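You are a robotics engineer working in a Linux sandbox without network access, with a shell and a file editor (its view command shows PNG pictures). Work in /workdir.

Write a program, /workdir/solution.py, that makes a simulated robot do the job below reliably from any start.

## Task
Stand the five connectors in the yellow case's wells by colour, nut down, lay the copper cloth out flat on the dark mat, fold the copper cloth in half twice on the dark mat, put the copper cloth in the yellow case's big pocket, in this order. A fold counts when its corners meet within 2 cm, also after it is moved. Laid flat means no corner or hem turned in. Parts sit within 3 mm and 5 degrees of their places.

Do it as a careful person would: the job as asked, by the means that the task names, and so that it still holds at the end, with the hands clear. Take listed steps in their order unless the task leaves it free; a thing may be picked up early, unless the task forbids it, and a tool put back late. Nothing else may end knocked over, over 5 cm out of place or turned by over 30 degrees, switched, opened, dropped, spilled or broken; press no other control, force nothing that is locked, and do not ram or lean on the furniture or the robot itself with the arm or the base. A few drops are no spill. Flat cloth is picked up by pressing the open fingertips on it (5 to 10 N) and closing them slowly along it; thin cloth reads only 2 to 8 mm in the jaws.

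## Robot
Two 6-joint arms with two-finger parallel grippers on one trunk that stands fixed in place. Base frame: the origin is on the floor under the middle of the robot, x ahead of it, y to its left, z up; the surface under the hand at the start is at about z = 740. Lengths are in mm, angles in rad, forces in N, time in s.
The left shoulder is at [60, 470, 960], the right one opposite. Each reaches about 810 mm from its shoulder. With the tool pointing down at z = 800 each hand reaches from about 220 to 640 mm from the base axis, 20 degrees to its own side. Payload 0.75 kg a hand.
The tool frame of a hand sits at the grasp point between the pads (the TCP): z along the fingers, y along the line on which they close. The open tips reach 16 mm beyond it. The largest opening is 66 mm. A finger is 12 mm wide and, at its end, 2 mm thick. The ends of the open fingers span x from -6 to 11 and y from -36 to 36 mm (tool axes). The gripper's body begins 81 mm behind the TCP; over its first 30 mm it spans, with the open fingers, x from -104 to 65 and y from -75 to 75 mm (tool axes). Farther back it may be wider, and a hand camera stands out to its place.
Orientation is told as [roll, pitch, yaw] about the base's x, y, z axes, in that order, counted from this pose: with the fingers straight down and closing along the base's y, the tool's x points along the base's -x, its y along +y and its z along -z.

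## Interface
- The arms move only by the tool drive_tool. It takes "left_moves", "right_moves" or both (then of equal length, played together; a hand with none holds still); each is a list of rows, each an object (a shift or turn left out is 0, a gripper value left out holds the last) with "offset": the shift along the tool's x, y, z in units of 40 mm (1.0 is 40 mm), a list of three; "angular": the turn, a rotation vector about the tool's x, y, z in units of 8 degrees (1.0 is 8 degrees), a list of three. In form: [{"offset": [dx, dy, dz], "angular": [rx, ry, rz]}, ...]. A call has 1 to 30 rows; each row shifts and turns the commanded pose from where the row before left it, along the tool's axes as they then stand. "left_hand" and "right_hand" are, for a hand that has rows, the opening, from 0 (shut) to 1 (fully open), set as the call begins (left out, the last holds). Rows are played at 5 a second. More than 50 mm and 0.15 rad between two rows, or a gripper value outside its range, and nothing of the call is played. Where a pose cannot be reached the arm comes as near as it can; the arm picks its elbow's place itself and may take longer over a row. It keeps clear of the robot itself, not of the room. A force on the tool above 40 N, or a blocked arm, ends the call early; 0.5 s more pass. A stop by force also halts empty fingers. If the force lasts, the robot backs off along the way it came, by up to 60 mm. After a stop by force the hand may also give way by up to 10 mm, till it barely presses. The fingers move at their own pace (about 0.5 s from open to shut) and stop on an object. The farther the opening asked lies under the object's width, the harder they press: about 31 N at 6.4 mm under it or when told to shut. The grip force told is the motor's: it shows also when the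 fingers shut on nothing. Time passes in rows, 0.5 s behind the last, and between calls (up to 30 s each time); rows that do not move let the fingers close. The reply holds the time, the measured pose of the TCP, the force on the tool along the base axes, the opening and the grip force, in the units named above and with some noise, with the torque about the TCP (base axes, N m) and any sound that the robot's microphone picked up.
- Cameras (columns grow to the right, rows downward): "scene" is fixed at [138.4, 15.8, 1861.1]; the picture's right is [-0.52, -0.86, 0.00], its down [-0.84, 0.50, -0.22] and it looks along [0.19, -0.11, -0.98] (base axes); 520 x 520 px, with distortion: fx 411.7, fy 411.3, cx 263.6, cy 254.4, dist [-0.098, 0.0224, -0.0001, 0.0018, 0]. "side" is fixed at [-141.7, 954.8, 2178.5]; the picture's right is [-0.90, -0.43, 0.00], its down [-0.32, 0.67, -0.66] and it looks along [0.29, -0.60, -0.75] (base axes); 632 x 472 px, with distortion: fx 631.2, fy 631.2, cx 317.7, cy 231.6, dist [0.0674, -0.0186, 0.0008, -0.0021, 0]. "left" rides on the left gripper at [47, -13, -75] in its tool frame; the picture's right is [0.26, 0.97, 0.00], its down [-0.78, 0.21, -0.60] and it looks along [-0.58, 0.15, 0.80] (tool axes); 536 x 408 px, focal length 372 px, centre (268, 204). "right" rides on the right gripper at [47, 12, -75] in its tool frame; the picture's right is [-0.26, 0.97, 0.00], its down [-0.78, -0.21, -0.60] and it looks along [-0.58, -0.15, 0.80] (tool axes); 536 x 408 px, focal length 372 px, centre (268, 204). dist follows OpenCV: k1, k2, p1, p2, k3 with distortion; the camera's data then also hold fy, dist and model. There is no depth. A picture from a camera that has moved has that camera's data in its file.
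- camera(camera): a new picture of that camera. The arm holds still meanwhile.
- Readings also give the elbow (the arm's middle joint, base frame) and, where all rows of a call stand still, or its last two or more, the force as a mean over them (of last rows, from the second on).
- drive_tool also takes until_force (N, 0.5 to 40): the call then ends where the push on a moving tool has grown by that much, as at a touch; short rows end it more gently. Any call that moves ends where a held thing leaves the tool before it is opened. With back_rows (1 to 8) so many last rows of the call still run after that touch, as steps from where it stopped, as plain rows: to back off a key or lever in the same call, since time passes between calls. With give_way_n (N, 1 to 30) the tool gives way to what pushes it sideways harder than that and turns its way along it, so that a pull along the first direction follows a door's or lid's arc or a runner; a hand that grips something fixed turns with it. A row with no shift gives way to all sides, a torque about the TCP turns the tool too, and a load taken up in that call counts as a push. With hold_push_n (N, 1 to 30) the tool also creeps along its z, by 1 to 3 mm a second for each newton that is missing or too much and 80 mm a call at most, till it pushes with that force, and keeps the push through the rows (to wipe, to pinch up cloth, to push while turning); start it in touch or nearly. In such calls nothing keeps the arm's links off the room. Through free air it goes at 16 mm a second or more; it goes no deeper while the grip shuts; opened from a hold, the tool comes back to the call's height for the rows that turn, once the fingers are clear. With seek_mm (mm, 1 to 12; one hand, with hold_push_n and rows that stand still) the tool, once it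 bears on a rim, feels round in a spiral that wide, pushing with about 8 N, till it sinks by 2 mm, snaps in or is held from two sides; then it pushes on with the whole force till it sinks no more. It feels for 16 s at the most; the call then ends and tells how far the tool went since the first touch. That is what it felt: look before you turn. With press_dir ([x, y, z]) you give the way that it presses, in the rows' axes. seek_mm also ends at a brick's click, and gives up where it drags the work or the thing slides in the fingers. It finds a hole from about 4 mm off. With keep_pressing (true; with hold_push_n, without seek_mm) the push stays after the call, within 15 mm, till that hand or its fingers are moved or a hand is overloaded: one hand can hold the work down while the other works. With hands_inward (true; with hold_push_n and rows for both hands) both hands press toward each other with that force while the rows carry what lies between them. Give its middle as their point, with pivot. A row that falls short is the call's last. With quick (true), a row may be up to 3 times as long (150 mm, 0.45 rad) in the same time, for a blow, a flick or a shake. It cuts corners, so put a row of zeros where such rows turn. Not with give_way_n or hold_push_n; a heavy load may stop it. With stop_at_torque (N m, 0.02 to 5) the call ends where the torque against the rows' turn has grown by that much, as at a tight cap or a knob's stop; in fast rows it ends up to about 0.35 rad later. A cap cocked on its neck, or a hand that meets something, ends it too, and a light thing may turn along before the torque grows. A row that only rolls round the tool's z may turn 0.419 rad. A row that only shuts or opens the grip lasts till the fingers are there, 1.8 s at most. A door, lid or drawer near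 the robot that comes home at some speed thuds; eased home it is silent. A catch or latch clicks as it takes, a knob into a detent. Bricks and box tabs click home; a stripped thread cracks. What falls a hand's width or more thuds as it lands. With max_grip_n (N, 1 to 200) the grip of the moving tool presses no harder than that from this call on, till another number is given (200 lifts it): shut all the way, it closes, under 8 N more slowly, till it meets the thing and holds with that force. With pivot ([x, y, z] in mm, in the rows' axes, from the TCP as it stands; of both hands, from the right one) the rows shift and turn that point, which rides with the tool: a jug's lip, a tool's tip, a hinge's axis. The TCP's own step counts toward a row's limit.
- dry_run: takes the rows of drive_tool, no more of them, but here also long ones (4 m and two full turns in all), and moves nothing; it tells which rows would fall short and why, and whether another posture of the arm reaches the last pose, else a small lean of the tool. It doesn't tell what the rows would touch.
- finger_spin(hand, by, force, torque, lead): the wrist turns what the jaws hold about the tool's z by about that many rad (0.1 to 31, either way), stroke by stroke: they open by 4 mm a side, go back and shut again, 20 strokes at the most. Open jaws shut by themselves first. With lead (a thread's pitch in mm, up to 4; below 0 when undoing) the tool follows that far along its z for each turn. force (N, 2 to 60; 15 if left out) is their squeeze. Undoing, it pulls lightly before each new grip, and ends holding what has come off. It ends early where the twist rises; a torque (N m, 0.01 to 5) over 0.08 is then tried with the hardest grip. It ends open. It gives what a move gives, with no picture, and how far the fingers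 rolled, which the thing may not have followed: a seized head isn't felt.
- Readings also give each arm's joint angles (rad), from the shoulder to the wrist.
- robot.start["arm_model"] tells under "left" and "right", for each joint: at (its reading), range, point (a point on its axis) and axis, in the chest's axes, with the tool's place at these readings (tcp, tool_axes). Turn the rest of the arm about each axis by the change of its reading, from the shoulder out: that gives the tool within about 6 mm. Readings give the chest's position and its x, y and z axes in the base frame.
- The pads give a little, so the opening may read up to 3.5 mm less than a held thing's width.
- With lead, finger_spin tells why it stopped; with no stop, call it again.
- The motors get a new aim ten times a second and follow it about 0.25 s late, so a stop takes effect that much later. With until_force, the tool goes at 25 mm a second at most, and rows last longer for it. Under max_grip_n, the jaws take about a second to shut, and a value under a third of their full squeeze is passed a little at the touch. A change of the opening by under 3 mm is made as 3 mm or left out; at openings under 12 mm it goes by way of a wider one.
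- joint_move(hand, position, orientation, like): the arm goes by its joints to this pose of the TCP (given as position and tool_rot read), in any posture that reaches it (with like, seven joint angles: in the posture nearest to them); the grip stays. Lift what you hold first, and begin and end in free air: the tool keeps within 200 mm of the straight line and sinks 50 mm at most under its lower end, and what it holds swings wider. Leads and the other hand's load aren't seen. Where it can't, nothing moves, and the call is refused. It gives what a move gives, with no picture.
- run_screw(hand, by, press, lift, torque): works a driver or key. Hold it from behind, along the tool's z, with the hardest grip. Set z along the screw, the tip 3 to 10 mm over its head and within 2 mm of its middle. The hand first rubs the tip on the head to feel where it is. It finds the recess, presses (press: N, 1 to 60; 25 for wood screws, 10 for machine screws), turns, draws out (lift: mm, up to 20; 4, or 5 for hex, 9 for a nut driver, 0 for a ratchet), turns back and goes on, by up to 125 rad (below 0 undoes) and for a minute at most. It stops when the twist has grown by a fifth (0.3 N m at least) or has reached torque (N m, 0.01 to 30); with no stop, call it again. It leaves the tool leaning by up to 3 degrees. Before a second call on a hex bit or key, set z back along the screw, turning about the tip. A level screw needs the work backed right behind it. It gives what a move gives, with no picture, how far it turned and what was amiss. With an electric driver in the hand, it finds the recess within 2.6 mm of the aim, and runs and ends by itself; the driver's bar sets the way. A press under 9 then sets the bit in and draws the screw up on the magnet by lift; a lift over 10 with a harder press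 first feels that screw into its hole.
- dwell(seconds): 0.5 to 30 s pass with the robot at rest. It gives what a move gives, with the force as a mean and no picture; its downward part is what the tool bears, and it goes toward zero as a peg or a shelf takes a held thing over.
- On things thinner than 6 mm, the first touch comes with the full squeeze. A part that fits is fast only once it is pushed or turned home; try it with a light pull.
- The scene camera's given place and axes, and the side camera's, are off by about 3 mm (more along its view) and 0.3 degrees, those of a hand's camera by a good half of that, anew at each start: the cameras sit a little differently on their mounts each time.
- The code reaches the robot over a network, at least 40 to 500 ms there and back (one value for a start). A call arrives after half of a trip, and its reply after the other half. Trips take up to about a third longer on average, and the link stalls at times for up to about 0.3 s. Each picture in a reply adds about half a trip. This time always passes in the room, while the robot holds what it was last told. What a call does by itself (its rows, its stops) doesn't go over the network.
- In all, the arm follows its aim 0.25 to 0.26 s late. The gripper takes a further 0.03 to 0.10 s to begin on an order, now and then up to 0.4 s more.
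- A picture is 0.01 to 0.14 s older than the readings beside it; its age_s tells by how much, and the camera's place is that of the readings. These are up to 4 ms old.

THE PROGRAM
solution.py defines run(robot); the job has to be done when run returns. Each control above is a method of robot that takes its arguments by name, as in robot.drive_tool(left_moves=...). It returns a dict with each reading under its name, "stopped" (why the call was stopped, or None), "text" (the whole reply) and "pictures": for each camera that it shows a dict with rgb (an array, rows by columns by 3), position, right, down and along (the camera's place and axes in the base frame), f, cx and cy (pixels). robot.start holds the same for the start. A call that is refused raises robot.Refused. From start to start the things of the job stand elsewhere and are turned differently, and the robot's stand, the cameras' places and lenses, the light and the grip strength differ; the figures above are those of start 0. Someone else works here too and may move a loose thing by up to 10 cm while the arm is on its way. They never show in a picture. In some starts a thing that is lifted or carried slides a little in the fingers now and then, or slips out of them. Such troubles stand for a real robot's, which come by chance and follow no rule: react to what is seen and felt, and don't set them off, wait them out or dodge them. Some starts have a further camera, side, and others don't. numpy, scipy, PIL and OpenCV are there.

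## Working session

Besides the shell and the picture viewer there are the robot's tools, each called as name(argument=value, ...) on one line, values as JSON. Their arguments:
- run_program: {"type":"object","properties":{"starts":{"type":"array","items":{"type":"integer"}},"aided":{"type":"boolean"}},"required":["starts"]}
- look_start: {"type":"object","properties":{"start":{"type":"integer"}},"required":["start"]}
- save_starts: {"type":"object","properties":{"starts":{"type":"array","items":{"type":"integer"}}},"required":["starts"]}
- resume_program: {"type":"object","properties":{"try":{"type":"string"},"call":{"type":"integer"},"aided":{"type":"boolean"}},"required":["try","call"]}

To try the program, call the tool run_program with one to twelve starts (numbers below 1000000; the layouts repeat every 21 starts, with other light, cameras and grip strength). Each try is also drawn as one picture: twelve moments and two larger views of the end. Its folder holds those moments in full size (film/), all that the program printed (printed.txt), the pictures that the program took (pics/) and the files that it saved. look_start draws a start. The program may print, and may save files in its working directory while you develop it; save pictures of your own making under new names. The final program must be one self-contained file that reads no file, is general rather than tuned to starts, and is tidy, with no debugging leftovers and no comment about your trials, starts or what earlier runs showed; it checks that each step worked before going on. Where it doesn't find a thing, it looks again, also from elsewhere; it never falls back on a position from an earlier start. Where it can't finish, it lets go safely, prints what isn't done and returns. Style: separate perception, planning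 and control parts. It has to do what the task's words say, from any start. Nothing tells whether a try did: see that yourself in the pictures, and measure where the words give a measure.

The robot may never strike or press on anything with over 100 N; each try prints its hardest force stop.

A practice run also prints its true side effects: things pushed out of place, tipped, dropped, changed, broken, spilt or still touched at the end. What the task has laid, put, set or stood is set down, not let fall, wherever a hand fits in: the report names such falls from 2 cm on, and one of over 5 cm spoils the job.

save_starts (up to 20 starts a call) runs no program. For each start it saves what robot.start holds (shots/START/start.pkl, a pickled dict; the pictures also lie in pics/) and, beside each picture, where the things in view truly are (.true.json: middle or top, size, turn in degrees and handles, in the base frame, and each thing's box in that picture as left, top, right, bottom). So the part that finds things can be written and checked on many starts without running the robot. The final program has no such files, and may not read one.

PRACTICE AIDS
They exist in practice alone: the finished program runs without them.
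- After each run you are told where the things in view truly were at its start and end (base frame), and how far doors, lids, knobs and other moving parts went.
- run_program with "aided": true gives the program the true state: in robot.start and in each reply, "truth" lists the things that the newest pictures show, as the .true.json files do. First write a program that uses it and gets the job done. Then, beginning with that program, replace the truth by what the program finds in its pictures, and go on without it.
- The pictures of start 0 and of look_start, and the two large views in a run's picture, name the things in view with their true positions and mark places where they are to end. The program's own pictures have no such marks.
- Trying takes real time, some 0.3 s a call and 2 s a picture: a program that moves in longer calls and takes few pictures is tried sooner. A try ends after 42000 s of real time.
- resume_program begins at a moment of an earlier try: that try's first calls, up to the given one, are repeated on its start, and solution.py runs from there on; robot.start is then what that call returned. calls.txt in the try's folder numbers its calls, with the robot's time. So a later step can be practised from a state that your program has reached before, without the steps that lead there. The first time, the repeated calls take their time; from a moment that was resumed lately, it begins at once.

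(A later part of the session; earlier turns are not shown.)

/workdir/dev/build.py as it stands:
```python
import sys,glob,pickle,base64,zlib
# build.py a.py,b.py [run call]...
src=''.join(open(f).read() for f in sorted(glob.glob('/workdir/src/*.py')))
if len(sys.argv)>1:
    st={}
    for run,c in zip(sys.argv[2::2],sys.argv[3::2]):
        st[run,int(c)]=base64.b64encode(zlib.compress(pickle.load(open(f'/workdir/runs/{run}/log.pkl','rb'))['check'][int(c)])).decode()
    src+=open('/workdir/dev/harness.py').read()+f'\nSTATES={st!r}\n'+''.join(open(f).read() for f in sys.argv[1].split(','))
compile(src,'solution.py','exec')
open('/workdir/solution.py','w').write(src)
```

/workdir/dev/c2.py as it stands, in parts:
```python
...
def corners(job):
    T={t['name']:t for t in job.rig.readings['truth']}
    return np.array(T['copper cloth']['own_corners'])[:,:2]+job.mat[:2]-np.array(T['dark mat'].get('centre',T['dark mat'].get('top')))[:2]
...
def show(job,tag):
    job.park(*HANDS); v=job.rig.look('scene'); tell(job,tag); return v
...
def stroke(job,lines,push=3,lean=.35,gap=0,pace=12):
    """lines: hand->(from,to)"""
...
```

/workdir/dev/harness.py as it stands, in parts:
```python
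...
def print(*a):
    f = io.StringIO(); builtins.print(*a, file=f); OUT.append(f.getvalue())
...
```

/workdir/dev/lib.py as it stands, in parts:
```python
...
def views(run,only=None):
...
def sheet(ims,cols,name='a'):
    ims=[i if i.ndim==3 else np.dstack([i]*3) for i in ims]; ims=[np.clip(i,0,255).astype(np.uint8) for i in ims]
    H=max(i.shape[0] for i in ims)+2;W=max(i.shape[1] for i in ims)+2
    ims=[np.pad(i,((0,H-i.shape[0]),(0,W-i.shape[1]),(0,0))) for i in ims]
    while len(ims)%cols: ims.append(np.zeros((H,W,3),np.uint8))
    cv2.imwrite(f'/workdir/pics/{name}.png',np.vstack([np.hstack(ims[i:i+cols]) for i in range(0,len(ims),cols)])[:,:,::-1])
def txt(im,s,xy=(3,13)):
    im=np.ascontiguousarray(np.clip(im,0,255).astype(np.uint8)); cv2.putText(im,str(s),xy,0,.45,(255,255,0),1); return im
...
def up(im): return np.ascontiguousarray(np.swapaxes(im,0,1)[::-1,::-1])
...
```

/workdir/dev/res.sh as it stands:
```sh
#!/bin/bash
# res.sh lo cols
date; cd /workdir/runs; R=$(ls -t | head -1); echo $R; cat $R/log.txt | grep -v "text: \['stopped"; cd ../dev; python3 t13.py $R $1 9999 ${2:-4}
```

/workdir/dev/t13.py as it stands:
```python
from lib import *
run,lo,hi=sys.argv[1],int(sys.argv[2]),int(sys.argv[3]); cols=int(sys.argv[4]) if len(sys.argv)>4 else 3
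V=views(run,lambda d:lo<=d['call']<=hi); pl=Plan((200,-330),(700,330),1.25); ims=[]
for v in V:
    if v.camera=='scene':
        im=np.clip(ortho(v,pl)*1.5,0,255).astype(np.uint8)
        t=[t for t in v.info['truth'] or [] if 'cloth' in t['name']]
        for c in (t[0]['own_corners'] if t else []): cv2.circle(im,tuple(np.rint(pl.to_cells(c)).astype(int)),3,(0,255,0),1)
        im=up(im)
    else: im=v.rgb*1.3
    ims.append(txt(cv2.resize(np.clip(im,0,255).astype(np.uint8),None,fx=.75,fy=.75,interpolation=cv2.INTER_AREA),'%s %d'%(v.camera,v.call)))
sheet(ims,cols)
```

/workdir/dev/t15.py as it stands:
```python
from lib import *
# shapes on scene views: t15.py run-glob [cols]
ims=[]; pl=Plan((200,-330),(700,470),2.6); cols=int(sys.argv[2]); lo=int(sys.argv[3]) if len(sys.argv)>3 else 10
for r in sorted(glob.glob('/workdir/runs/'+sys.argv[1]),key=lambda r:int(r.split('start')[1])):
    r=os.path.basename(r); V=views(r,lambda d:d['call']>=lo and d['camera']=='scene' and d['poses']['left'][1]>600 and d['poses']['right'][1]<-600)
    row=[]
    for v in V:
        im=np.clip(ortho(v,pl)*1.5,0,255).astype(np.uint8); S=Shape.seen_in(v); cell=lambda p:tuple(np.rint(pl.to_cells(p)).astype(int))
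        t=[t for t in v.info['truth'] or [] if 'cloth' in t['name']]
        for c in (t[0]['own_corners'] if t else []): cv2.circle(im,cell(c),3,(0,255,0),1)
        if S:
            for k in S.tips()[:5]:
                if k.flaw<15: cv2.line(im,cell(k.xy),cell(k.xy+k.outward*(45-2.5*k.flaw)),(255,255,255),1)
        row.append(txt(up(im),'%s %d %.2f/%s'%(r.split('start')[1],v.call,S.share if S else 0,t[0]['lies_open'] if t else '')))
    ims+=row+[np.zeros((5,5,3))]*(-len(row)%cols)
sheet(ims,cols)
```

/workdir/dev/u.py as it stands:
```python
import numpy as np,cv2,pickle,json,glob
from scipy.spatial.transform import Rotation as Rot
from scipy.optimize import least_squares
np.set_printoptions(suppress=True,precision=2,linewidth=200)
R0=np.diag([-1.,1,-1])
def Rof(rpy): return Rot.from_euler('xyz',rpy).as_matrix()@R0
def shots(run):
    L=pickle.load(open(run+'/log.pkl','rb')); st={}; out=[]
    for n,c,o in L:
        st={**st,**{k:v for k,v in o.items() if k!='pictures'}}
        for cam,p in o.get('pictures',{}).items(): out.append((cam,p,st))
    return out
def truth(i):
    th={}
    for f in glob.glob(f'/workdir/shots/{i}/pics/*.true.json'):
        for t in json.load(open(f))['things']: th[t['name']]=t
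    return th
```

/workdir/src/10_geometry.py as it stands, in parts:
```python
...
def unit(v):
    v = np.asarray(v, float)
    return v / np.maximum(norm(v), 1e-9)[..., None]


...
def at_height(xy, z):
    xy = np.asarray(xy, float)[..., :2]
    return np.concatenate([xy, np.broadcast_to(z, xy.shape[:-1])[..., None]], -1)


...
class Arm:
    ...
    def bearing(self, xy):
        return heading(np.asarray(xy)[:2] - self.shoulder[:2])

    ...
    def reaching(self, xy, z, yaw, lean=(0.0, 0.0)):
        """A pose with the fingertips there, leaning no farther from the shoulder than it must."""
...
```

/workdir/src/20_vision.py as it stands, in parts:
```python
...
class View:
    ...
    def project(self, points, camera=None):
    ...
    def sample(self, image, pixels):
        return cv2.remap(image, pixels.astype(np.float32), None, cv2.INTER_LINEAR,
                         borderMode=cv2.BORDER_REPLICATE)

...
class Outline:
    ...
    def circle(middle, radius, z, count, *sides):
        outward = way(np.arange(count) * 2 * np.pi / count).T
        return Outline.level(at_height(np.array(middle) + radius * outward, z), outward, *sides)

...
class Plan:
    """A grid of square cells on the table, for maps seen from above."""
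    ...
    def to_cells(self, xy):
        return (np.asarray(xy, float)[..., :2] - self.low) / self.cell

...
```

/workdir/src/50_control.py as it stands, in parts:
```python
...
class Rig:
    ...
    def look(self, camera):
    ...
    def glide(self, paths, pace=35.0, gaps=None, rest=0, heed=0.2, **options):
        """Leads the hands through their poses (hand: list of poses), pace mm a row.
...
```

```bash
cd /workdir/dev; python3 t15.py '024_start[0-5]' 6 30; cp ../pics/a.png ../pics/b.png; python3 t15.py '024_start[6-9]' 6 30;  for s in 0 1 3 4; do echo == $s; cut -c1-260 ../runs/024_start$s/log.txt; done
```

```text
== 0
mat [431.28 -29.65   0.01] case [ 438.56 -374.76    0.01]
[38] state t=86 gaps 65.9 65.9 ([[524, 330, 741], [429, 302, 741], [327, 242, 741], [506, 333, 760]], 0.19, 797.0)
STEP share 0.19 length 235 height 119 [(array([329., 244.]), 91, np.float64(3.8)), (array([418., 416.]), 90, np.float64(4.5)), (array([359., 190.]), 84, np.float64(6.0)), (array([521., 327.]), 110, np.float64(20.2)), (array([452., 246.]), 158, np.float64(27.0)
   tip left [329.37 243.7 ] [-1.25 -0.25]
   pinch [('left', array([ 4.33, -3.83,  6.6 ]), 'yaw -114 lean 2', 2.1)]
   hung
SETBACK a place is out of reach
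[54] state t=126 gaps 39.7 39.9 ([[356, 264, 742], [326, 109, 743], [404, -148, 764], [449, 153, 743]], 0.38, 788.0)
STEP share 0.38 length 417 height 100 [(array([354., 260.]), 83, np.float64(7.0)), (array([468., 165.]), 81, np.float64(10.0)), (array([304., 188.]), 103, np.float64(10.9)), (array([ 414., -151.]), 76, np.float64(14.3))]
   tip left [354.01 260.35] [2.12 2.  ]
   tip right [ 412.2  -152.12] [1.2 3.3]
   pinch [('left', array([ 1.97, -3.71,  5.16]), 'yaw 8 lean 2', 1.9), ('right', array([-3.05, 10.44, -0.21]), 'yaw 17 lean 2', 1.9)]
   hung
[71] state t=164 gaps 29.8 29.8 ([[541, 231, 750], [350, 25, 743], [546, -211, 770], [377, 16, 743]], 0.49, 770.0)
STEP share 0.51 length 447 height 197 [(array([350.,  24.]), 96, np.float64(4.1)), (array([ 560., -216.]), 78, np.float64(12.0)), (array([578.,  87.]), 166, np.float64(42.0)), (array([540., 230.]), 27, np.float64(60.9))]
   tip left [378.67  15.59] [0.25 2.12]
   tip right [ 554.11 -215.42] [2.14 4.61]
   pinch [('left', array([ 8.06, -1.16,  5.33]), 'yaw -91 lean 2', 2.5), ('right', array([ 1.33, 11.36, -0.02]), 'yaw 14 lean 2', 1.9)]
   hung False
[96] state t=229 gaps 30.4 29.8 ([[574, 106, 746], [273, 117, 744], [265, -186, 769], [271, 115, 743]], 0.47, 769.0)
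STEP share 0.48 length 432 height 218 [(array([269., 118.]), 92, np.float64(8.6)), (array([ 271., -193.]), 70, np.float64(16.6)), (array([577., 109.]), 46, np.float64(33.6))]
   tip left [275.5  106.17] [0.38 0.75]
   tip right [ 258.41 -183.29] [2.06 6.19]
   pinch [('left', array([ 4.23, -3.64,  5.53]), 'yaw -130 lean 2', 2.1), ('right', array([ 1.69,  4.37, -0.3 ]), 'yaw 137 lean 2', 1.9)]
   hung False
[121] state t=299 gaps 30.0 30.2 ([[574, 84, 750], [379, 53, 744], [283, -184, 789], [261, 92, 743]], 0.54, 789.0)
STEP share 0.55 length 415 height 208 [(array([578.,  87.]), 86, np.float64(3.5)), (array([ 297., -192.]), 88, np.float64(6.8)), (array([255.,  88.]), 106, np.float64(11.6)), (array([ 260., -178.]), 128, np.float64(16.5)), (array([555., -10.]), 135, np.float64
   tip left [578.34  86.23] [-3.3  -1.05]
   tip right [303.71  60.14] [ 3.11 -2.04]
   pinch [('left', array([ -2.55, -13.38,   5.16]), 'yaw -59 lean 16', 1.7), ('right', array([ 9.17, -2.84, -0.08]), 'yaw 36 lean 2', 2.9)]
   hung False
[146] state t=368 gaps 29.6 29.8 ([[278, 146, 754], [555, 56, 753], [499, -246, 741], [273, -152, 743]], 0.84, 767.0)
== 1
mat [429.26 -29.11   0.  ] case [ 434.8  -373.93    0.  ]
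[38] state t=77 gaps 66.0 66.0 ([[533, 379, 741], [437, 352, 741], [334, 273, 741], [510, 322, 741]], 0.21, 795.0)
STEP share 0.20 length 227 height 98 [(array([332., 270.]), 89, np.float64(2.2)), (array([401., 215.]), 92, np.float64(6.2)), (array([520., 309.]), 107, np.float64(7.4)), (array([425., 436.]), 96, np.float64(11.8)), (array([529., 374.]), 107, np.float64(24.0))
   tip left [332.4  269.57] [0.3 3.3]
   pinch [('left', array([ 4.41, -0.8 ,  2.94]), 'yaw -87 lean 2', 1.8)]
   hung
SETBACK a place is out of reach
[54] state t=112 gaps 39.8 40.0 ([[376, 268, 741], [362, 110, 743], [402, -126, 783], [424, 105, 743]], 0.35, 783.0)
STEP share 0.35 length 400 height 98 [(array([374., 266.]), 82, np.float64(6.1)), (array([ 391., -132.]), 78, np.float64(9.2)), (array([333., 238.]), 117, np.float64(12.3)), (array([ 432., -121.]), 119, np.float64(12.9)), (array([450., 203.]), 127, np.float64(
   tip left [372.31 266.42] [1.29 1.07]
   tip right [ 399.75 -132.74] [-5.65 -4.79]
   pinch [('left', array([-0.25, -4.22,  2.85]), 'yaw -8 lean 2', 2.2), ('right', array([1.09, 5.28, 1.61]), 'yaw -17 lean 2', 2.0)]
   hung
[71] state t=147 gaps 30.2 30.0 ([[538, 227, 741], [378, 17, 745], [565, -214, 764], [403, 28, 743]], 0.42, 765.0)
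STEP share 0.43 length 444 height 177 [(array([376.,  19.]), 110, np.float64(10.5)), (array([571., 203.]), 128, np.float64(19.8)), (array([538., 225.]), 44, np.float64(27.4)), (array([395.,  47.]), 163, np.float64(30.1)), (array([ 571., -216.]), 27, np.float64
   tip left [539.76 224.15] [-3.12  2.75]
   tip right [390.56  19.55] [0.38 1.5 ]
   pinch [('left', array([ 4.42, -6.5 ,  3.76]), 'yaw 26 lean 2', 2.4), ('right', array([11.96,  4.88,  2.02]), 'yaw 101 lean 5', 2.6)]
   hung False
[96] state t=207 gaps 30.4 29.8 ([[228, 89, 743], [299, -194, 757], [556, -157, 743], [287, -174, 743]], 0.4, 779.0)
STEP share 0.41 length 413 height 177 [(array([ 560., -150.]), 86, np.float64(12.3)), (array([ 303., -200.]), 121, np.float64(12.3)), (array([ 268., -170.]), 118, np.float64(14.2)), (array([ 551., -128.]), 105, np.float64(15.9)), (array([ 536., -183.]), 125, n
   tip left [224.38  82.85] [1.  3.5]
   tip right [ 287.37 -195.81] [ 5.86 -2.45]
   pinch [('left', array([ 0.46, -4.17,  4.28]), 'yaw -150 lean 10', 3.2), ('right', array([3.4 , 4.58, 0.69]), 'yaw -16 lean 2', 2.4)]
   hung False
[121] state t=267 gaps 29.8 30.4 ([[295, 128, 743], [306, -132, 747], [543, -190, 743], [271, -117, 743]], 0.46, 770.0)
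STEP share 0.46 length 425 height 182 [(array([ 544., -188.]), 89, np.float64(3.9)), (array([ 542., -119.]), 138, np.float64(18.4)), (array([ 250., -105.]), 134, np.float64(23.1)), (array([ 292., -158.]), 147, np.float64(23.8)), (array([ 269., -139.]), 166, np
   tip left [ 268.15 -138.71] [ 3.42 -9.17]
   tip right [ 541.68 -190.65] [0.45 2.55]
   pinch [('left', array([12.04, -4.46,  5.28]), 'yaw -51 lean 19', 2.0), ('right', array([-4.89,  9.54,  1.18]), 'yaw 40 lean 2', 1.8)]
   hung False
  [142] stopped: stopped in row 6 (left hand): the force on the tool passed its limit at 41 N (the readings are from after the stop); the commanded pose is now the measured one
  [142] text: ['stops so far: 1, the hardest at 41 N', 'stopped in row 6 (left hand): the force on the tool passed its limit at 41 N (the readings are from after the stop); the commanded pose is now the measured one']
SETBACK the way down is blocked
  [143] text: ['stops so far: 1, the hardest at 41 N']
  [144] text: ['stops so far: 1, the hardest at 41 N']
  [145] text: ['stops so far: 1, the hardest at 41 N']
  [146] text: ['stops so far: 1, the hardest at 41 N']
  [147] text: ['stops so far: 1, the hardest at 41 N']
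[148] state t=333 gaps 39.8 39.6 ([[561, 170, 757], [562, -130, 743], [263, -166, 751], [290, 126, 743]], 0.89, 765.0)
== 3
mat [483.44 -77.78   0.  ] case [ 487.82 -422.62   -0.  ]
[38] state t=72 gaps 66.0 66.0 ([[546, 360, 749], [461, 302, 741], [380, 218, 741], [530, 288, 752]], 0.17, 797.0)
STEP share 0.17 length 222 height 101 [(array([388., 216.]), 90, np.float64(3.1)), (array([429., 178.]), 94, np.float64(5.0)), (array([447., 394.]), 94, np.float64(8.5)), (array([424., 369.]), 117, np.float64(14.6)), (array([543., 366.]), 58, np.float64(19.3))
   tip left [387.56 215.73] [-2.04  3.21]
   pinch [('left', array([ 5.22, -2.08,  4.76]), 'yaw -86 lean 2', 2.7)]
   hung
SETBACK a place is out of reach
[54] state t=106 gaps 39.6 39.9 ([[417, 66, 743], [328, 73, 743], [392, -215, 755], [406, -32, 743]], 0.31, 781.0)
STEP share 0.31 length 320 height 104 [(array([ 449., -193.]), 83, np.float64(7.0)), (array([296.,  78.]), 107, np.float64(8.0)), (array([423.,  68.]), 99, np.float64(10.2)), (array([ 395., -215.]), 114, np.float64(13.9)), (array([455.,  28.]), 127, np.float64
   tip left [296.13  77.92] [ 0.12 -4.12]
   pinch [('left', array([ 6.35, -6.78,  3.98]), 'yaw -123 lean 2', 2.4)]
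   hung
SETBACK a place is out of reach
[70] state t=140 gaps 40.5 39.9 ([[348, -78, 743], [330, -184, 743], [387, 61, 743], [428, 134, 741]], 0.42, 782.0)
STEP share 0.43 length 368 height 106 [(array([ 414., -230.]), 101, np.float64(6.5)), (array([498.,  95.]), 103, np.float64(8.6)), (array([432., 137.]), 90, np.float64(9.5)), (array([ 332., -182.]), 130, np.float64(28.2)), (array([ 326., -133.]), 171, np.float
   tip left [431.81 137.18] [ 0.   -1.62]
   pinch [('left', array([ 3.46, -8.24,  5.43]), 'yaw 0 lean 2', 2.4)]
   hung
SETBACK a place is out of reach
[86] state t=174 gaps 40.2 39.9 ([[328, 39, 743], [450, 154, 742], [443, 97, 746], [408, -168, 765]], 0.37, 783.0)
STEP share 0.37 length 368 height 125 [(array([ 389., -197.]), 97, np.float64(7.5)), (array([313.,  33.]), 90, np.float64(9.5)), (array([ 456., -162.]), 124, np.float64(13.7)), (array([468., 163.]), 73, np.float64(18.1)), (array([339.,  55.]), 73, np.float64(1
   tip left [312.9  32.8] [ 7.75 -2.67]
   pinch [('left', array([10.61, -3.58,  3.93]), 'yaw -102 lean 2', 1.5)]
   hung
SETBACK a place is out of reach
[102] state t=207 gaps 39.6 39.9 ([[370, -226, 759], [387, 76, 744], [369, 156, 750], [436, 27, 753]], 0.37, 786.0)
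STEP share 0.37 length 387 height 101 [(array([469.,  88.]), 85, np.float64(4.4)), (array([367., 160.]), 89, np.float64(5.5)), (array([ 371., -226.]), 72, np.float64(9.6)), (array([324., 128.]), 140, np.float64(21.5)), (array([ 417., -216.]), 141, np.float64(2
   tip left [367.37 159.96] [ 6.32 -0.54]
   tip right [ 374.43 -227.18] [1.   0.25]
   pinch [('left', array([  1.29, -14.95,   5.17]), 'yaw 6 lean 2', 1.8), ('right', array([ 3.51,  5.84, -0.25]), 'yaw -25 lean 2', 1.8)]
   hung
[119] state t=239 gaps 30.0 29.7 ([[523, -258, 775], [490, 23, 743], [535, 177, 755], [381, -59, 752]], 0.37, 775.0)
== 4
mat [478.62 -29.88   0.  ] case [ 484.44 -374.89    0.  ]
[38] state t=74 gaps 66.0 66.0 ([[503, 358, 750], [448, 287, 741], [364, 184, 741], [534, 336, 741]], 0.24, 796.0)
STEP share 0.23 length 234 height 103 [(array([363., 179.]), 87, np.float64(2.8)), (array([534., 331.]), 112, np.float64(11.3)), (array([429., 139.]), 128, np.float64(17.2)), (array([413., 368.]), 129, np.float64(21.4)), (array([380., 326.]), 125, np.float64(2
   tip left [362.53 178.56] [1.25 4.5 ]
   pinch [('left', array([7.3 , 1.77, 4.29]), 'yaw -75 lean 2', 2.0)]
   hung
SETBACK a place is out of reach
[54] state t=108 gaps 39.9 39.9 ([[396, 240, 741], [377, 101, 764], [416, -154, 763], [504, 90, 766]], 0.38, 789.0)
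STEP share 0.38 length 410 height 118 [(array([372., 253.]), 79, np.float64(7.4)), (array([506.,  98.]), 93, np.float64(7.4)), (array([ 416., -155.]), 84, np.float64(8.8)), (array([416., 228.]), 140, np.float64(26.6)), (array([330.,  43.]), 152, np.float64(33.
   tip left [372.33 252.84] [ 1.05 -4.05]
   tip right [ 415.51 -155.32] [ 7.69 -0.56]
   pinch [('left', array([ 3.3 , -6.2 ,  4.98]), 'yaw 11 lean 2', 2.3), ('right', array([ 1.66, 12.07,  1.45]), 'yaw 12 lean 2', 2.0)]
   hung
[71] state t=143 gaps 30.4 30.0 ([[554, 226, 741], [375, 18, 746], [559, -202, 752], [401, 32, 743]], 0.44, 770.0)
STEP share 0.44 length 428 height 181 [(array([371.,  18.]), 108, np.float64(7.3)), (array([573., 203.]), 92, np.float64(10.9)), (array([ 556., -205.]), 76, np.float64(15.3)), (array([553., 223.]), 70, np.float64(20.2)), (array([490., 176.]), 154, np.float64(2
   tip left [548.87 224.14] [1.07 1.18]
   tip right [387.61  20.91] [3.32 0.32]
   pinch [('left', array([ 2.86, -7.17,  3.92]), 'yaw -0 lean 2', 2.6), ('right', array([8.65, 4.12, 3.22]), 'yaw 105 lean 5', 2.6)]
   hung False
  [93] stopped: stopped in row 1 (left hand): the force on the tool passed its limit at 40 N (the readings are from after the stop); the commanded pose is now the measured one
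  [93] text: ['stops so far: 1, the hardest at 40 N', 'stopped in row 1 (left hand): the force on the tool passed its limit at 40 N (the readings are from after the stop); the commanded pose is now the measured one']
  [94] text: ['stops so far: 1, the hardest at 40 N']
  [95] text: ['stops so far: 1, the hardest at 40 N']
[96] state t=202 gaps 22.1 30.0 ([[310, 98, 752], [313, -181, 753], [588, -134, 757], [299, -164, 743]], 0.43, 791.0)
STEP share 0.43 length 372 height 218 [(array([ 273., -162.]), 122, np.float64(12.4)), (array([ 593., -120.]), 69, np.float64(17.4)), (array([312., 101.]), 57, np.float64(27.3)), (array([275.,  61.]), 153, np.float64(30.3)), (array([272.,  29.]), 158, np.float
  [97] text: ['stops so far: 1, the hardest at 40 N']
   tip left [ 272.7  -162.23] [ 9.59 -2.96]
  [99] text: ['stops so far: 1, the hardest at 40 N']
  [100] text: ['stops so far: 1, the hardest at 40 N']
  [101] text: ['stops so far: 1, the hardest at 40 N']
  [102] text: ['stops so far: 1, the hardest at 40 N']
  [103] text: ['stops so far: 1, the hardest at 40 N']
   pinch [('left', array([ 14.31, -13.44,   8.91]), 'yaw -68 lean 26', 3.3)]
  [104] text: ['stops so far: 1, the hardest at 40 N']
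   hung
  [107] text: ['stops so far: 1, the hardest at 40 N']
SETBACK a place is out of reach
  [108] text: ['stops so far: 1, the hardest at 40 N']
  [109] text: ['stops so far: 1, the hardest at 40 N']
  [110] text: ['stops so far: 1, the hardest at 40 N']
  [111] text: ['stops so far: 1, the hardest at 40 N']
[112] state t=237 gaps 40.3 39.9 ([[417, 104, 757], [429, -152, 753], [466, 111, 756], [384, -149, 765]], 0.29, 779.0)
STEP share 0.30 length 293 height 142 [(array([277., -16.]), 94, np.float64(4.0)), (array([468., 112.]), 85, np.float64(11.4)), (array([445., 125.]), 89, np.float64(12.4)), (array([ 396., -163.]), 121, np.float64(15.3)), (array([ 432., -150.]), 129, np.float64
  [113] text: ['stops so far: 1, the hardest at 40 N']
   tip left [276.61 -15.9 ] [  7.78 -10.41]
  [115] text: ['stops so far: 1, the hardest at 40 N']
  [116] text: ['stops so far: 1, the hardest at 40 N']
  [117] text: ['stops so far: 1, the hardest at 40 N']
  [118] text: ['stops so far: 1, the hardest at 40 N']
  [119] text: ['stops so far: 1, the hardest at 40 N']
   pinch [('left', array([13.39, -5.35,  6.06]), 'yaw -89 lean 2', 8.6)]
  [120] text: ['stops so far: 1, the hardest at 40 N']
   hung
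  [123] text: ['stops so far: 1, the hardest at 40 N']
SETBACK a place is out of reach
  [124] text: ['stops so far: 1, the hardest at 40 N']
  [125] text: ['stops so far: 1, the hardest at 40 N']
  [126] text: ['stops so far: 1, the hardest at 40 N']
  [127] text: ['stops so far: 1, the hardest at 40 N']
[128] state t=271 gaps 40.3 39.9 ([[418, -9, 749], [482, -15, 755], [345, 23, 743], [526, -82, 744]], 0.24, 795.0)
```

View /workdir/pics/b.png

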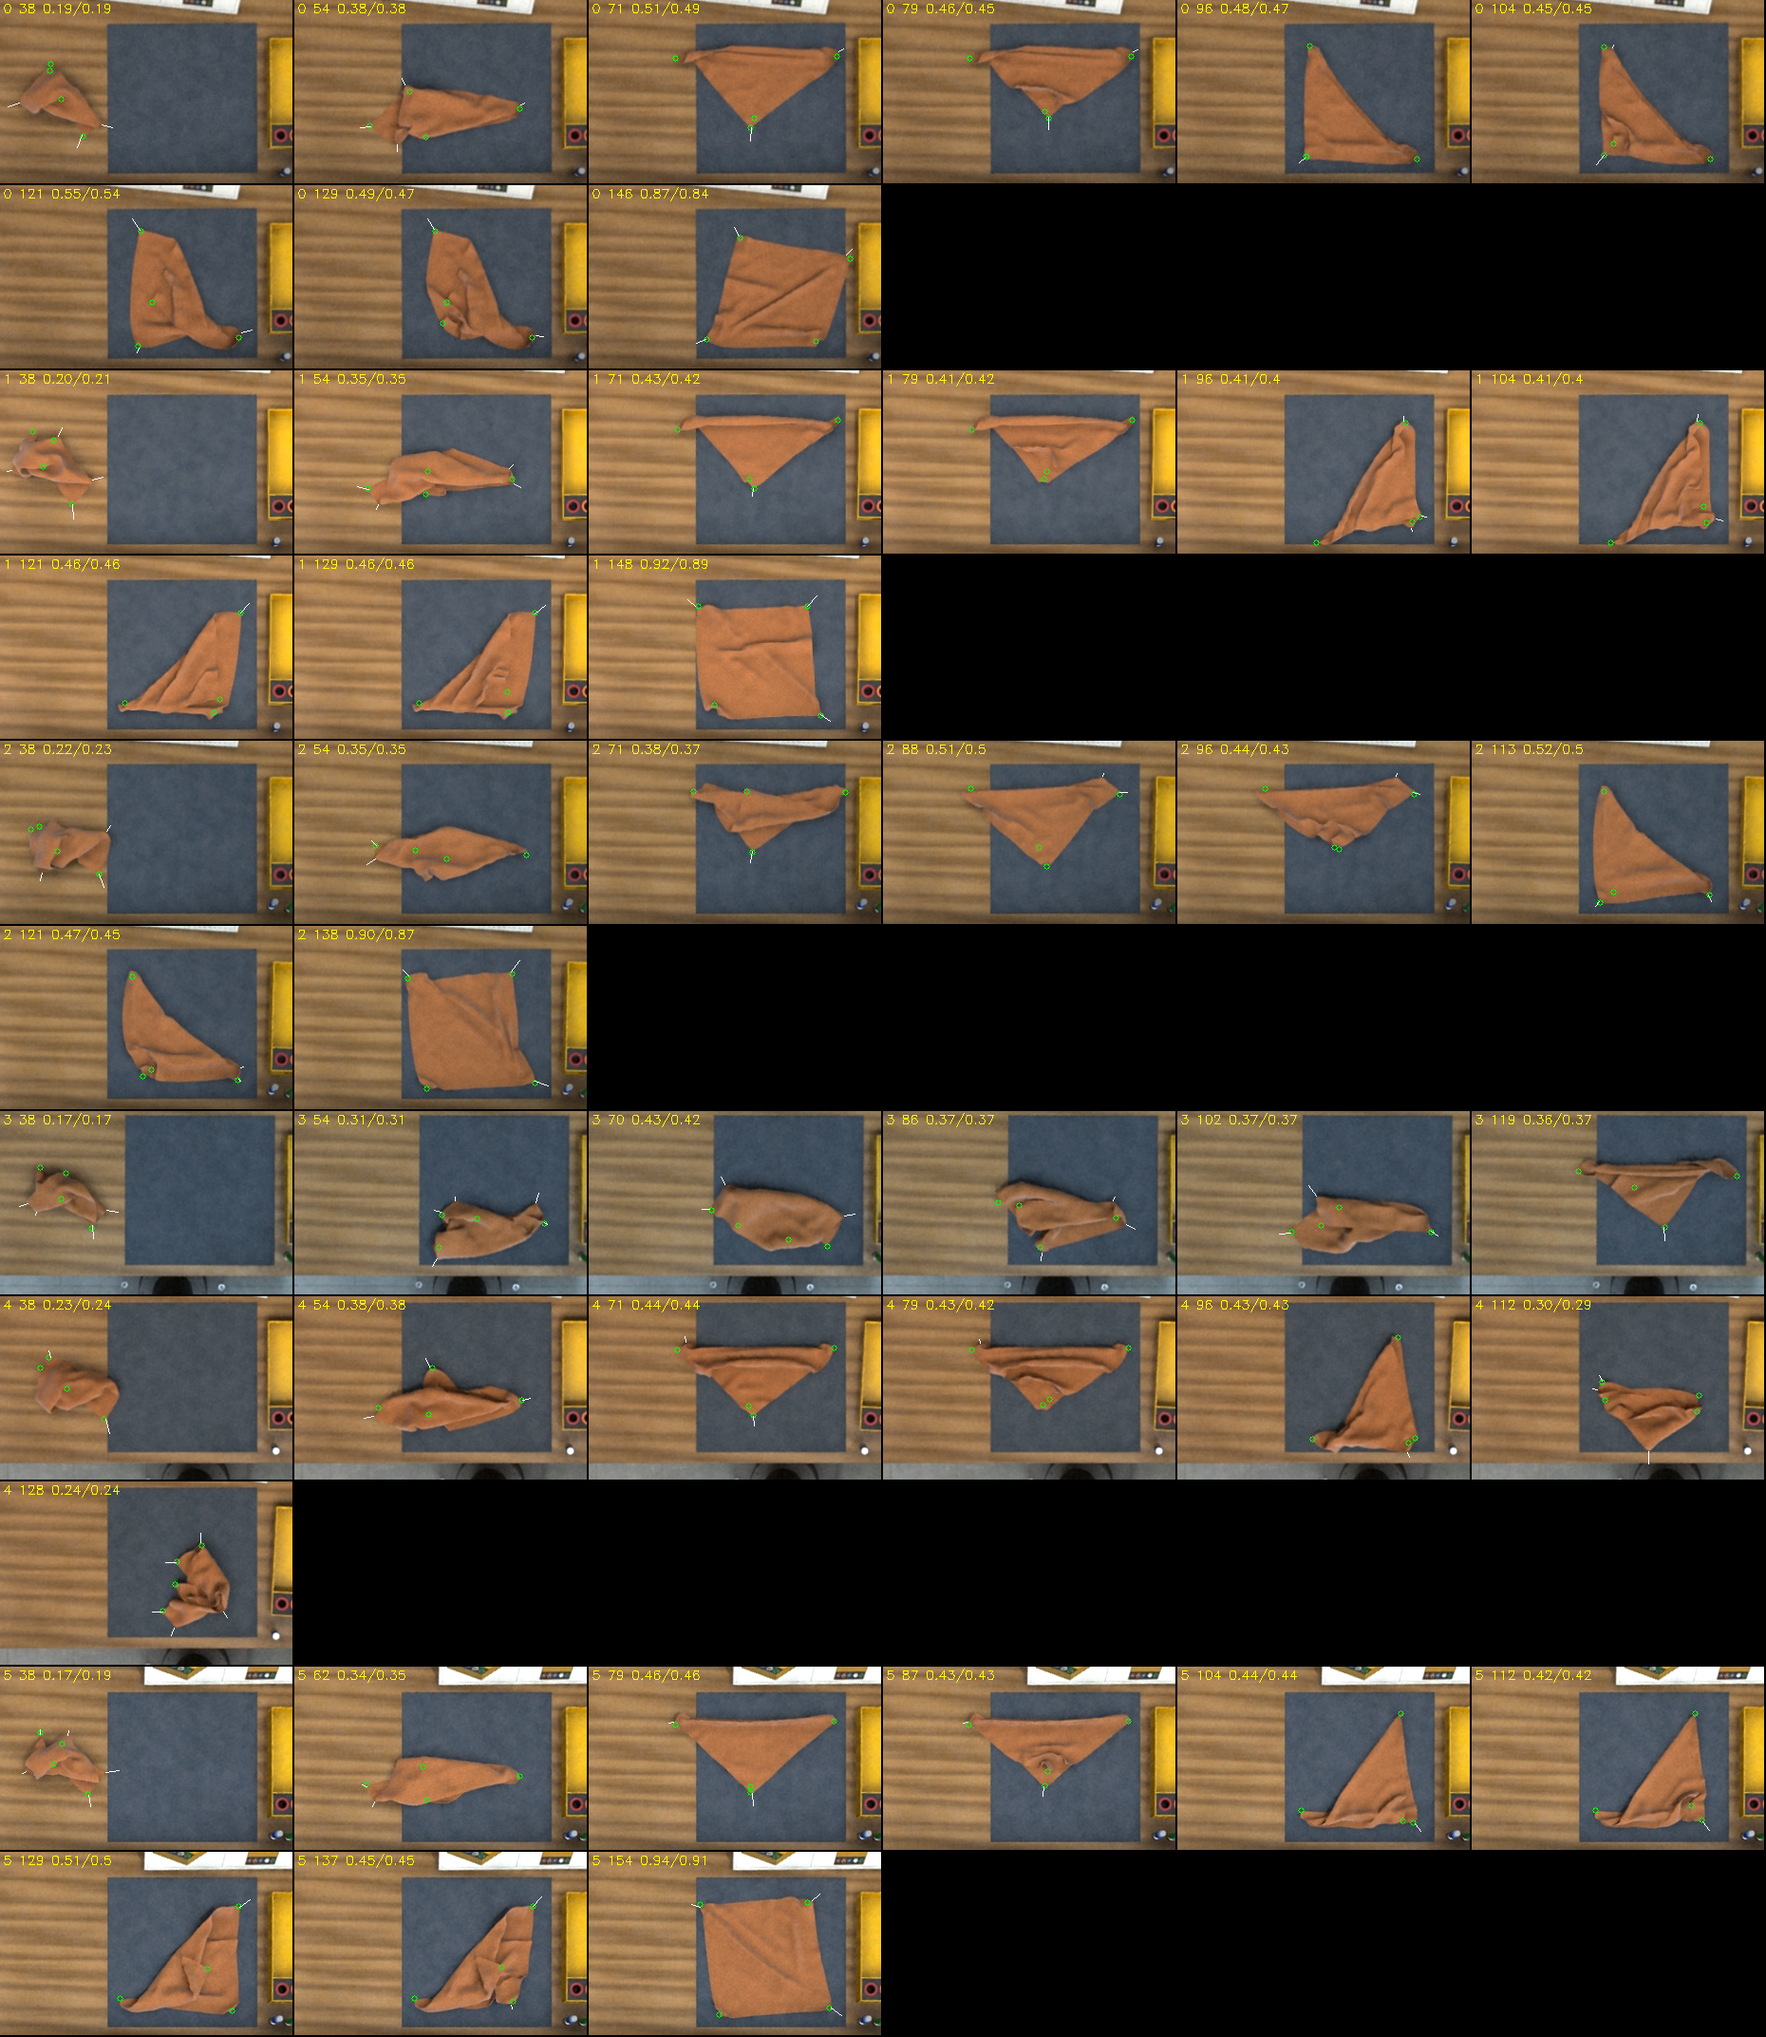

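```bash
cd /workdir/dev; cat > t16.py <<'E'
from lib import *
# t16.py cols run:call ...
ims=[]; pl=Plan((215,-270),(655,250),1.0)
for a in sys.argv[2:]:
    r,c=a.split(':'); V=views(r,lambda d:d['camera']=='scene' and (c=='e' or d['call']==int(c)))[-1:]
    for v in V:
        im=np.clip(v.sample(v.rgb,v.project(at_height(pl.xy,744)))*1.6,0,255).astype(np.uint8); cell=lambda p:tuple(np.rint(pl.to_cells(p)).astype(int))
        t=[t for t in v.info['truth'] or [] if 'cloth' in t['name']]
        for k in (t[0]['own_corners'] if t else []): cv2.circle(im,cell(k),3,(0,255,0),1)
        ims.append(txt(up(im),'%s %d %s'%(r,v.call,t[0]['lies_open'] if t else '')))
sheet(ims,int(sys.argv[1]))
E
python3 t16.py 3 024_start{1,2,5,6,9,10}:e; python3 - <<'E'
from lib import *
for s in range(12):
    V=views('024_start%d'%s,lambda d:d['camera']=='scene' and d['call']>40 and d['poses']['left'][1]>600)
    for v in V:
        t=[t for t in v.info['truth'] if 'cloth' in t['name']][0]
        C=np.array(t['own_corners'])
        if v.call in (71,79,88) and abs(C[:,0].max()-550)<40: print(s,v.call,C[[1,3]].tolist(),C[1]-C[3])
print(t)
E
```

```text
0 71 [[350.0, 25.0, 743.0], [377.0, 16.0, 743.0]] [-27.   9.   0.]
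0 79 [[396.0, 26.0, 745.0], [378.0, 16.0, 744.0]] [18. 10.  1.]
1 71 [[378.0, 17.0, 745.0], [403.0, 28.0, 743.0]] [-25. -11.   2.]
1 79 [[424.0, 22.0, 744.0], [403.0, 28.0, 743.0]] [21. -6.  1.]
2 71 [[562.0, 36.0, 752.0], [396.0, 20.0, 747.0]] [166.  16.   5.]
2 88 [[357.0, 22.0, 753.0], [408.0, 41.0, 743.0]] [-51. -19.  10.]
4 71 [[375.0, 18.0, 746.0], [401.0, 32.0, 743.0]] [-26. -14.   3.]
4 79 [[418.0, 13.0, 746.0], [402.0, 32.0, 743.0]] [ 16. -19.   3.]
5 79 [[356.0, 25.0, 745.0], [371.0, 26.0, 744.0]] [-15.  -1.   1.]
6 71 [[368.0, 27.0, 746.0], [390.0, 38.0, 743.0]] [-22. -11.   3.]
6 79 [[410.0, 38.0, 745.0], [390.0, 38.0, 743.0]] [20.  0.  2.]
9 71 [[349.0, 25.0, 743.0], [382.0, 13.0, 743.0]] [-33.  12.   0.]
9 79 [[396.0, 22.0, 745.0], [382.0, 13.0, 745.0]] [14.  9.  0.]
10 71 [[346.0, 11.0, 743.0], [403.0, 18.0, 743.0]] [-57.  -7.   0.]
10 79 [[387.0, 15.0, 753.0], [403.0, 17.0, 744.0]] [-16.  -2.   9.]
11 71 [[354.0, 29.0, 743.0], [383.0, 16.0, 743.0]] [-29.  13.   0.]
11 79 [[401.0, 23.0, 761.0], [384.0, 16.0, 745.0]] [17.  7. 16.]
{'name': 'copper cloth', 'centre': [399.0, -24.0, 749.0], 'corners': [[282.0, -186.0, 757.0], [524.0, -132.0, 752.0], [570.0, 125.0, 743.0], [267.0, 106.0, 743.0]], 'top_z': 777.0, 'own_corners': [[570.0, 125.0, 743.0], [511.0, -133.0, 743.0], [311.0, -193.0, 745.0], [267.0, 106.0, 743.0]], 'lies_open': 0.73}
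```

View /workdir/pics/a.png

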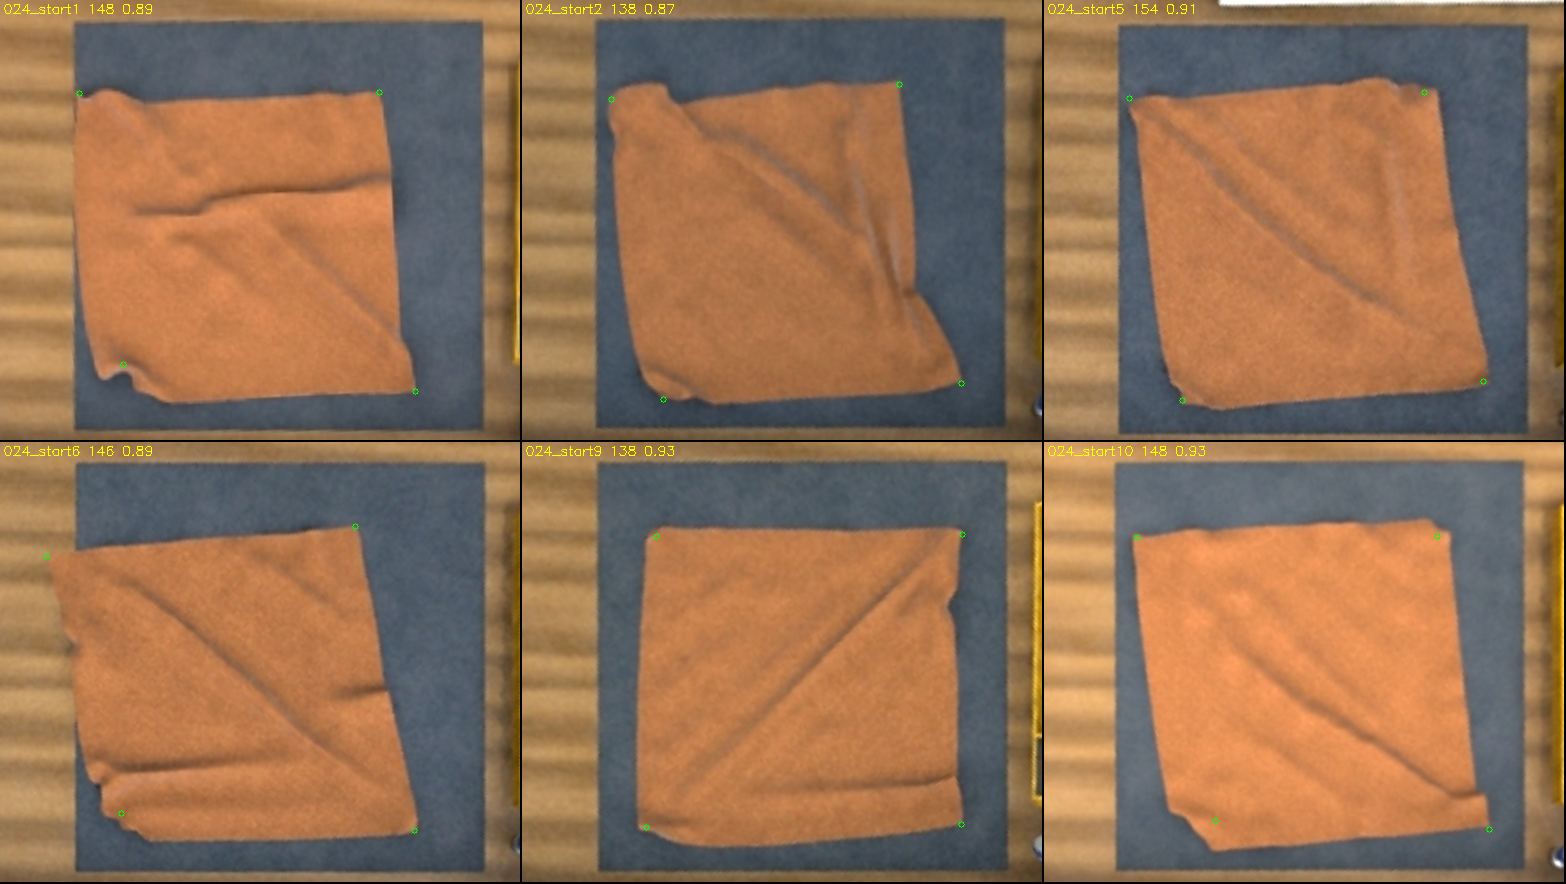

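```bash
cd /workdir/dev; python3 - <<'E'
from lib import *
L=[]
for r in sorted(os.listdir('/workdir/runs')):
    if not os.path.exists('/workdir/runs/%s/log.pkl'%r) or int(r[:3])<8 or int(r[:3])>23: continue
    try: V=pickle.load(open('/workdir/runs/%s/log.pkl'%r,'rb'))['views']
    except Exception as e: continue
    for d in V:
        t=[t for t in d.get('truth') or [] if 'cloth' in t['name']]
        if d['camera']=='scene' and t and t[0]['lies_open']>0.85: print(r,d['call'],t[0]['lies_open'],t[0]['top_z'],np.array(t[0]['own_corners']).astype(int).tolist())
E
cat ../shots/0/pics/000_scene.true.json | head -c 1800
```

```text
008_start2 112 0.88 772.0 [[262, 130, 756], [579, 90, 746], [526, -219, 743], [269, -153, 746]]
013_start2 114 0.88 772.0 [[262, 130, 756], [579, 90, 746], [526, -219, 743], [269, -153, 746]]
020_start1 127 0.86 766.0 [[236, 106, 753], [238, -208, 746], [459, -177, 744], [502, 125, 743]]
021_start1 123 0.92 773.0 [[271, 132, 753], [263, -182, 749], [534, -184, 743], [552, 136, 743]]
023_start1 125 0.92 773.0 [[271, 132, 753], [263, -182, 749], [534, -184, 743], [552, 136, 743]]
{"time_s": 0.0, "things": [{"name": "red attenuator", "centre": [313.0, -580.0, 768.0], "size": [20.0, 20.0, 56.0], "yaw": -94.0, "tilt": 0, "foot_top_z": [740.0, 797.0]}, {"name": "orange attenuator", "centre": [222.0, -409.0, 768.0], "size": [20.0, 20.0, 56.0], "yaw": -172.0, "tilt": 0, "foot_top_z": [740.0, 797.0], "box": [373, 231, 385, 243]}, {"name": "blue attenuator", "centre": [226.0, -301.0, 768.0], "size": [20.0, 20.0, 56.0], "yaw": -99.0, "tilt": 0, "foot_top_z": [740.0, 797.0], "box": [341, 251, 351, 262]}, {"name": "white finned load", "centre": [253.0, -523.0, 769.0], "size": [32.0, 32.0, 58.0], "yaw": -159.0, "tilt": 0, "foot_top_z": [740.0, 798.0], "box":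 [399, 199, 415, 214]}, {"name": "green stub aerial", "centre": [259.0, -344.0, 780.0], "size": [20.0, 20.0, 80.0], "yaw": -52.0, "tilt": 0, "foot_top_z": [740.0, 820.0], "box": [347, 230, 359, 244]}, {"name": "copper cloth", "centre": [429.0, 304.0, 762.0], "corners": [[362.0, 188.0, 741.0], [524.0, 330.0, 741.0], [414.0, 406.0, 748.0], [327.0, 242.0, 741.0]], "top_z": 797.0, "own_corners": [[524.0, 330.0, 741.0], [429.0, 302.0, 741.0], [327.0, 242.0, 741.0], [506.0, 333.0, 760.0]], "lies_open": 0.19, "box": [85, 283, 164, 334]}, {"name": "dark mat", "top": [430.0, -30.0, 742.0], "size": [410.0, 410.0], "yaw": -90.0}, {"name": "yellow case's big pocket", "top": [465.0, -375.0, 744.0], "size": [220.0, 223.0], "yaw": -90.0}, {"name": "yellow case", "centre": [435.0, -375.0, 757.0], "size": [226.0, 290.0, 34.0], "yaw": -90.0, "tilt": 0, "foot_top_z": [740.0, 774.0], "box": [266, 123, 382, 246]}, {"name": "leaflet", "centre": [777.0, 18.0, 873.0], "size": [420.0, 193.0, 265.0], "yaw": -97.0, "tilt": 0, "foot_top_z": [740.0, 1005.0], "box": [33, 58, 230, 215]}]}
```

```bash
cd /workdir/dev; cat > e12.py <<'E'
def closeups(job,C):
    rig=job.rig
    for c in C:
        h='left' if c[1]>job.mat[1] else 'right'; a=rig.arms[h]
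        rig.glide({h:[a.reaching(c+unit(C.mean(0)-c)*15,815,a.bearing(c))]},pace=45,gaps={h:66},rest=1); rig.look(h)
def experiment(job):
    rig=job.rig; show(job,'start'); C=corners(job); m=C.mean(0); closeups(job,C)
    L=lambda c,a,b:(m+unit(c-m)*a,m+unit(c-m)*b)
    stroke(job,{'left':L(C[3],80,245),'right':L(C[1],80,245)},push=3,lean=0); show(job,'13 upright')
    stroke(job,{'left':L(C[3],80,245),'right':L(C[1],80,245)},push=3,lean=.35); show(job,'13 lean')
    closeups(job,corners(job))
E
python3 build.py c2.py,e12.py 024_start10 148
```

```text
(no output)
```

resume_program(try="024_start10", call=148, aided=true)

```text
start 10: the program ran to its end; ended at 353 s after 21 calls; force stops 0; side effects: none; picture: runs/025_start10/film.png
truly, at the start (base frame, mm): red attenuator middle [260.0, -393.0, 768.0], turned -94.0 degrees; orange attenuator middle [312.0, -530.0, 768.0], turned 177.0 degrees; blue attenuator middle [239.0, -267.0, 768.0], turned -89.0 degrees; white finned load middle [295.0, -594.0, 769.0], turned 68.0 degrees; green stub aerial middle [258.0, -348.0, 780.0], turned -85.0 degrees; copper cloth middle [457.0, 287.0, 759.0], its own corners [[514.0, 366.0, 754.0], [463.0, 298.0, 741.0], [391.0, 175.0, 743.0], [511.0, 325.0, 747.0]], 21% lying open; dark mat top [430.0, -30.0, 742.0], turned -90.0 degrees; yellow case's big pocket top [465.0, -375.0, 744.0], turned -90.0 degrees; yellow case middle [435.0, -375.0, 757.0], turned -90.0 degrees
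truly, at the end (base frame, mm): red attenuator middle [260.0, -393.0, 768.0], turned -94.0 degrees; orange attenuator middle [312.0, -530.0, 768.0], turned 177.0 degrees; blue attenuator middle [239.0, -267.0, 768.0], turned -89.0 degrees; white finned load middle [295.0, -594.0, 769.0], turned 68.0 degrees; green stub aerial middle [258.0, -348.0, 780.0], turned -85.0 degrees; copper cloth middle [367.0, 15.0, 744.0], its own corners [[508.0, 167.0, 750.0], [545.0, -122.0, 743.0], [249.0, -161.0, 751.0], [232.0, 117.0, 747.0]], 89% lying open; dark mat top [430.0, -30.0, 742.0], turned -90.0 degrees; yellow case's big pocket top [465.0, -375.0, 744.0], turned -90.0 degrees; leaflet middle [764.0, -210.0, 873.0], turned -89.0 degrees; yellow case middle [435.0, -375.0, 757.0], turned -90.0 degrees
EXCEPTION
```

```bash
cd /workdir/dev; ./res.sh 0 5
```

```text
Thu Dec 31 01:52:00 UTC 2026
025_start10
resumed ('024_start10', 148) 314.1 314.2
[149] start t=314 gaps 30.0 29.8 ([[559, 156, 750], [560, -144, 743], [267, -196, 751], [276, 78, 747]], 0.93, 756.0)
[162] stroke [('left', '1.3', array([14.47, -8.63,  3.15]), array([ 6.3, -3.5,  8.9])), ('right', '-1.4', array([-10.86,  13.61,  -1.67]), array([-5.3, -0.1,  6. ]))]
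[167] 13 upright t=347 gaps 0.0 0.0 ([[508, 167, 750], [545, -122, 743], [249, -161, 751], [232, 117, 747]], 0.89, 764.0)
  [168] text: ['left hand out of reach, approached as far as the arm can: row 22 (row 22: the arm would meet the other arm; short by 10.0 mm and 0.035 rad)']
  [169] stopped: stopped in row 2 (left hand): the arm was blocked (hand on the other arm); the commanded pose is now the measured one
  [169] text: ['stops so far: 1', 'stopped in row 2 (left hand): the arm was blocked (hand on the other arm); the commanded pose is now the measured one']
Traceback (most recent call last):
  File "solution.py", line 1636, in run
    experiment(job)
  File "solution.py", line 1752, in experiment
    stroke(job,{'left':L(C[3],80,245),'right':L(C[1],80,245)},push=3,lean=.35); show(job,'13 lean')
  File "solution.py", line 1727, in stroke
    rig.descend(A,[22,8]); rig.still(H,4,hold_push_n=push)
  File "solution.py", line 1112, in descend
    raise Setback("the way down is blocked")
<run_path>.Setback: the way down is blocked
```

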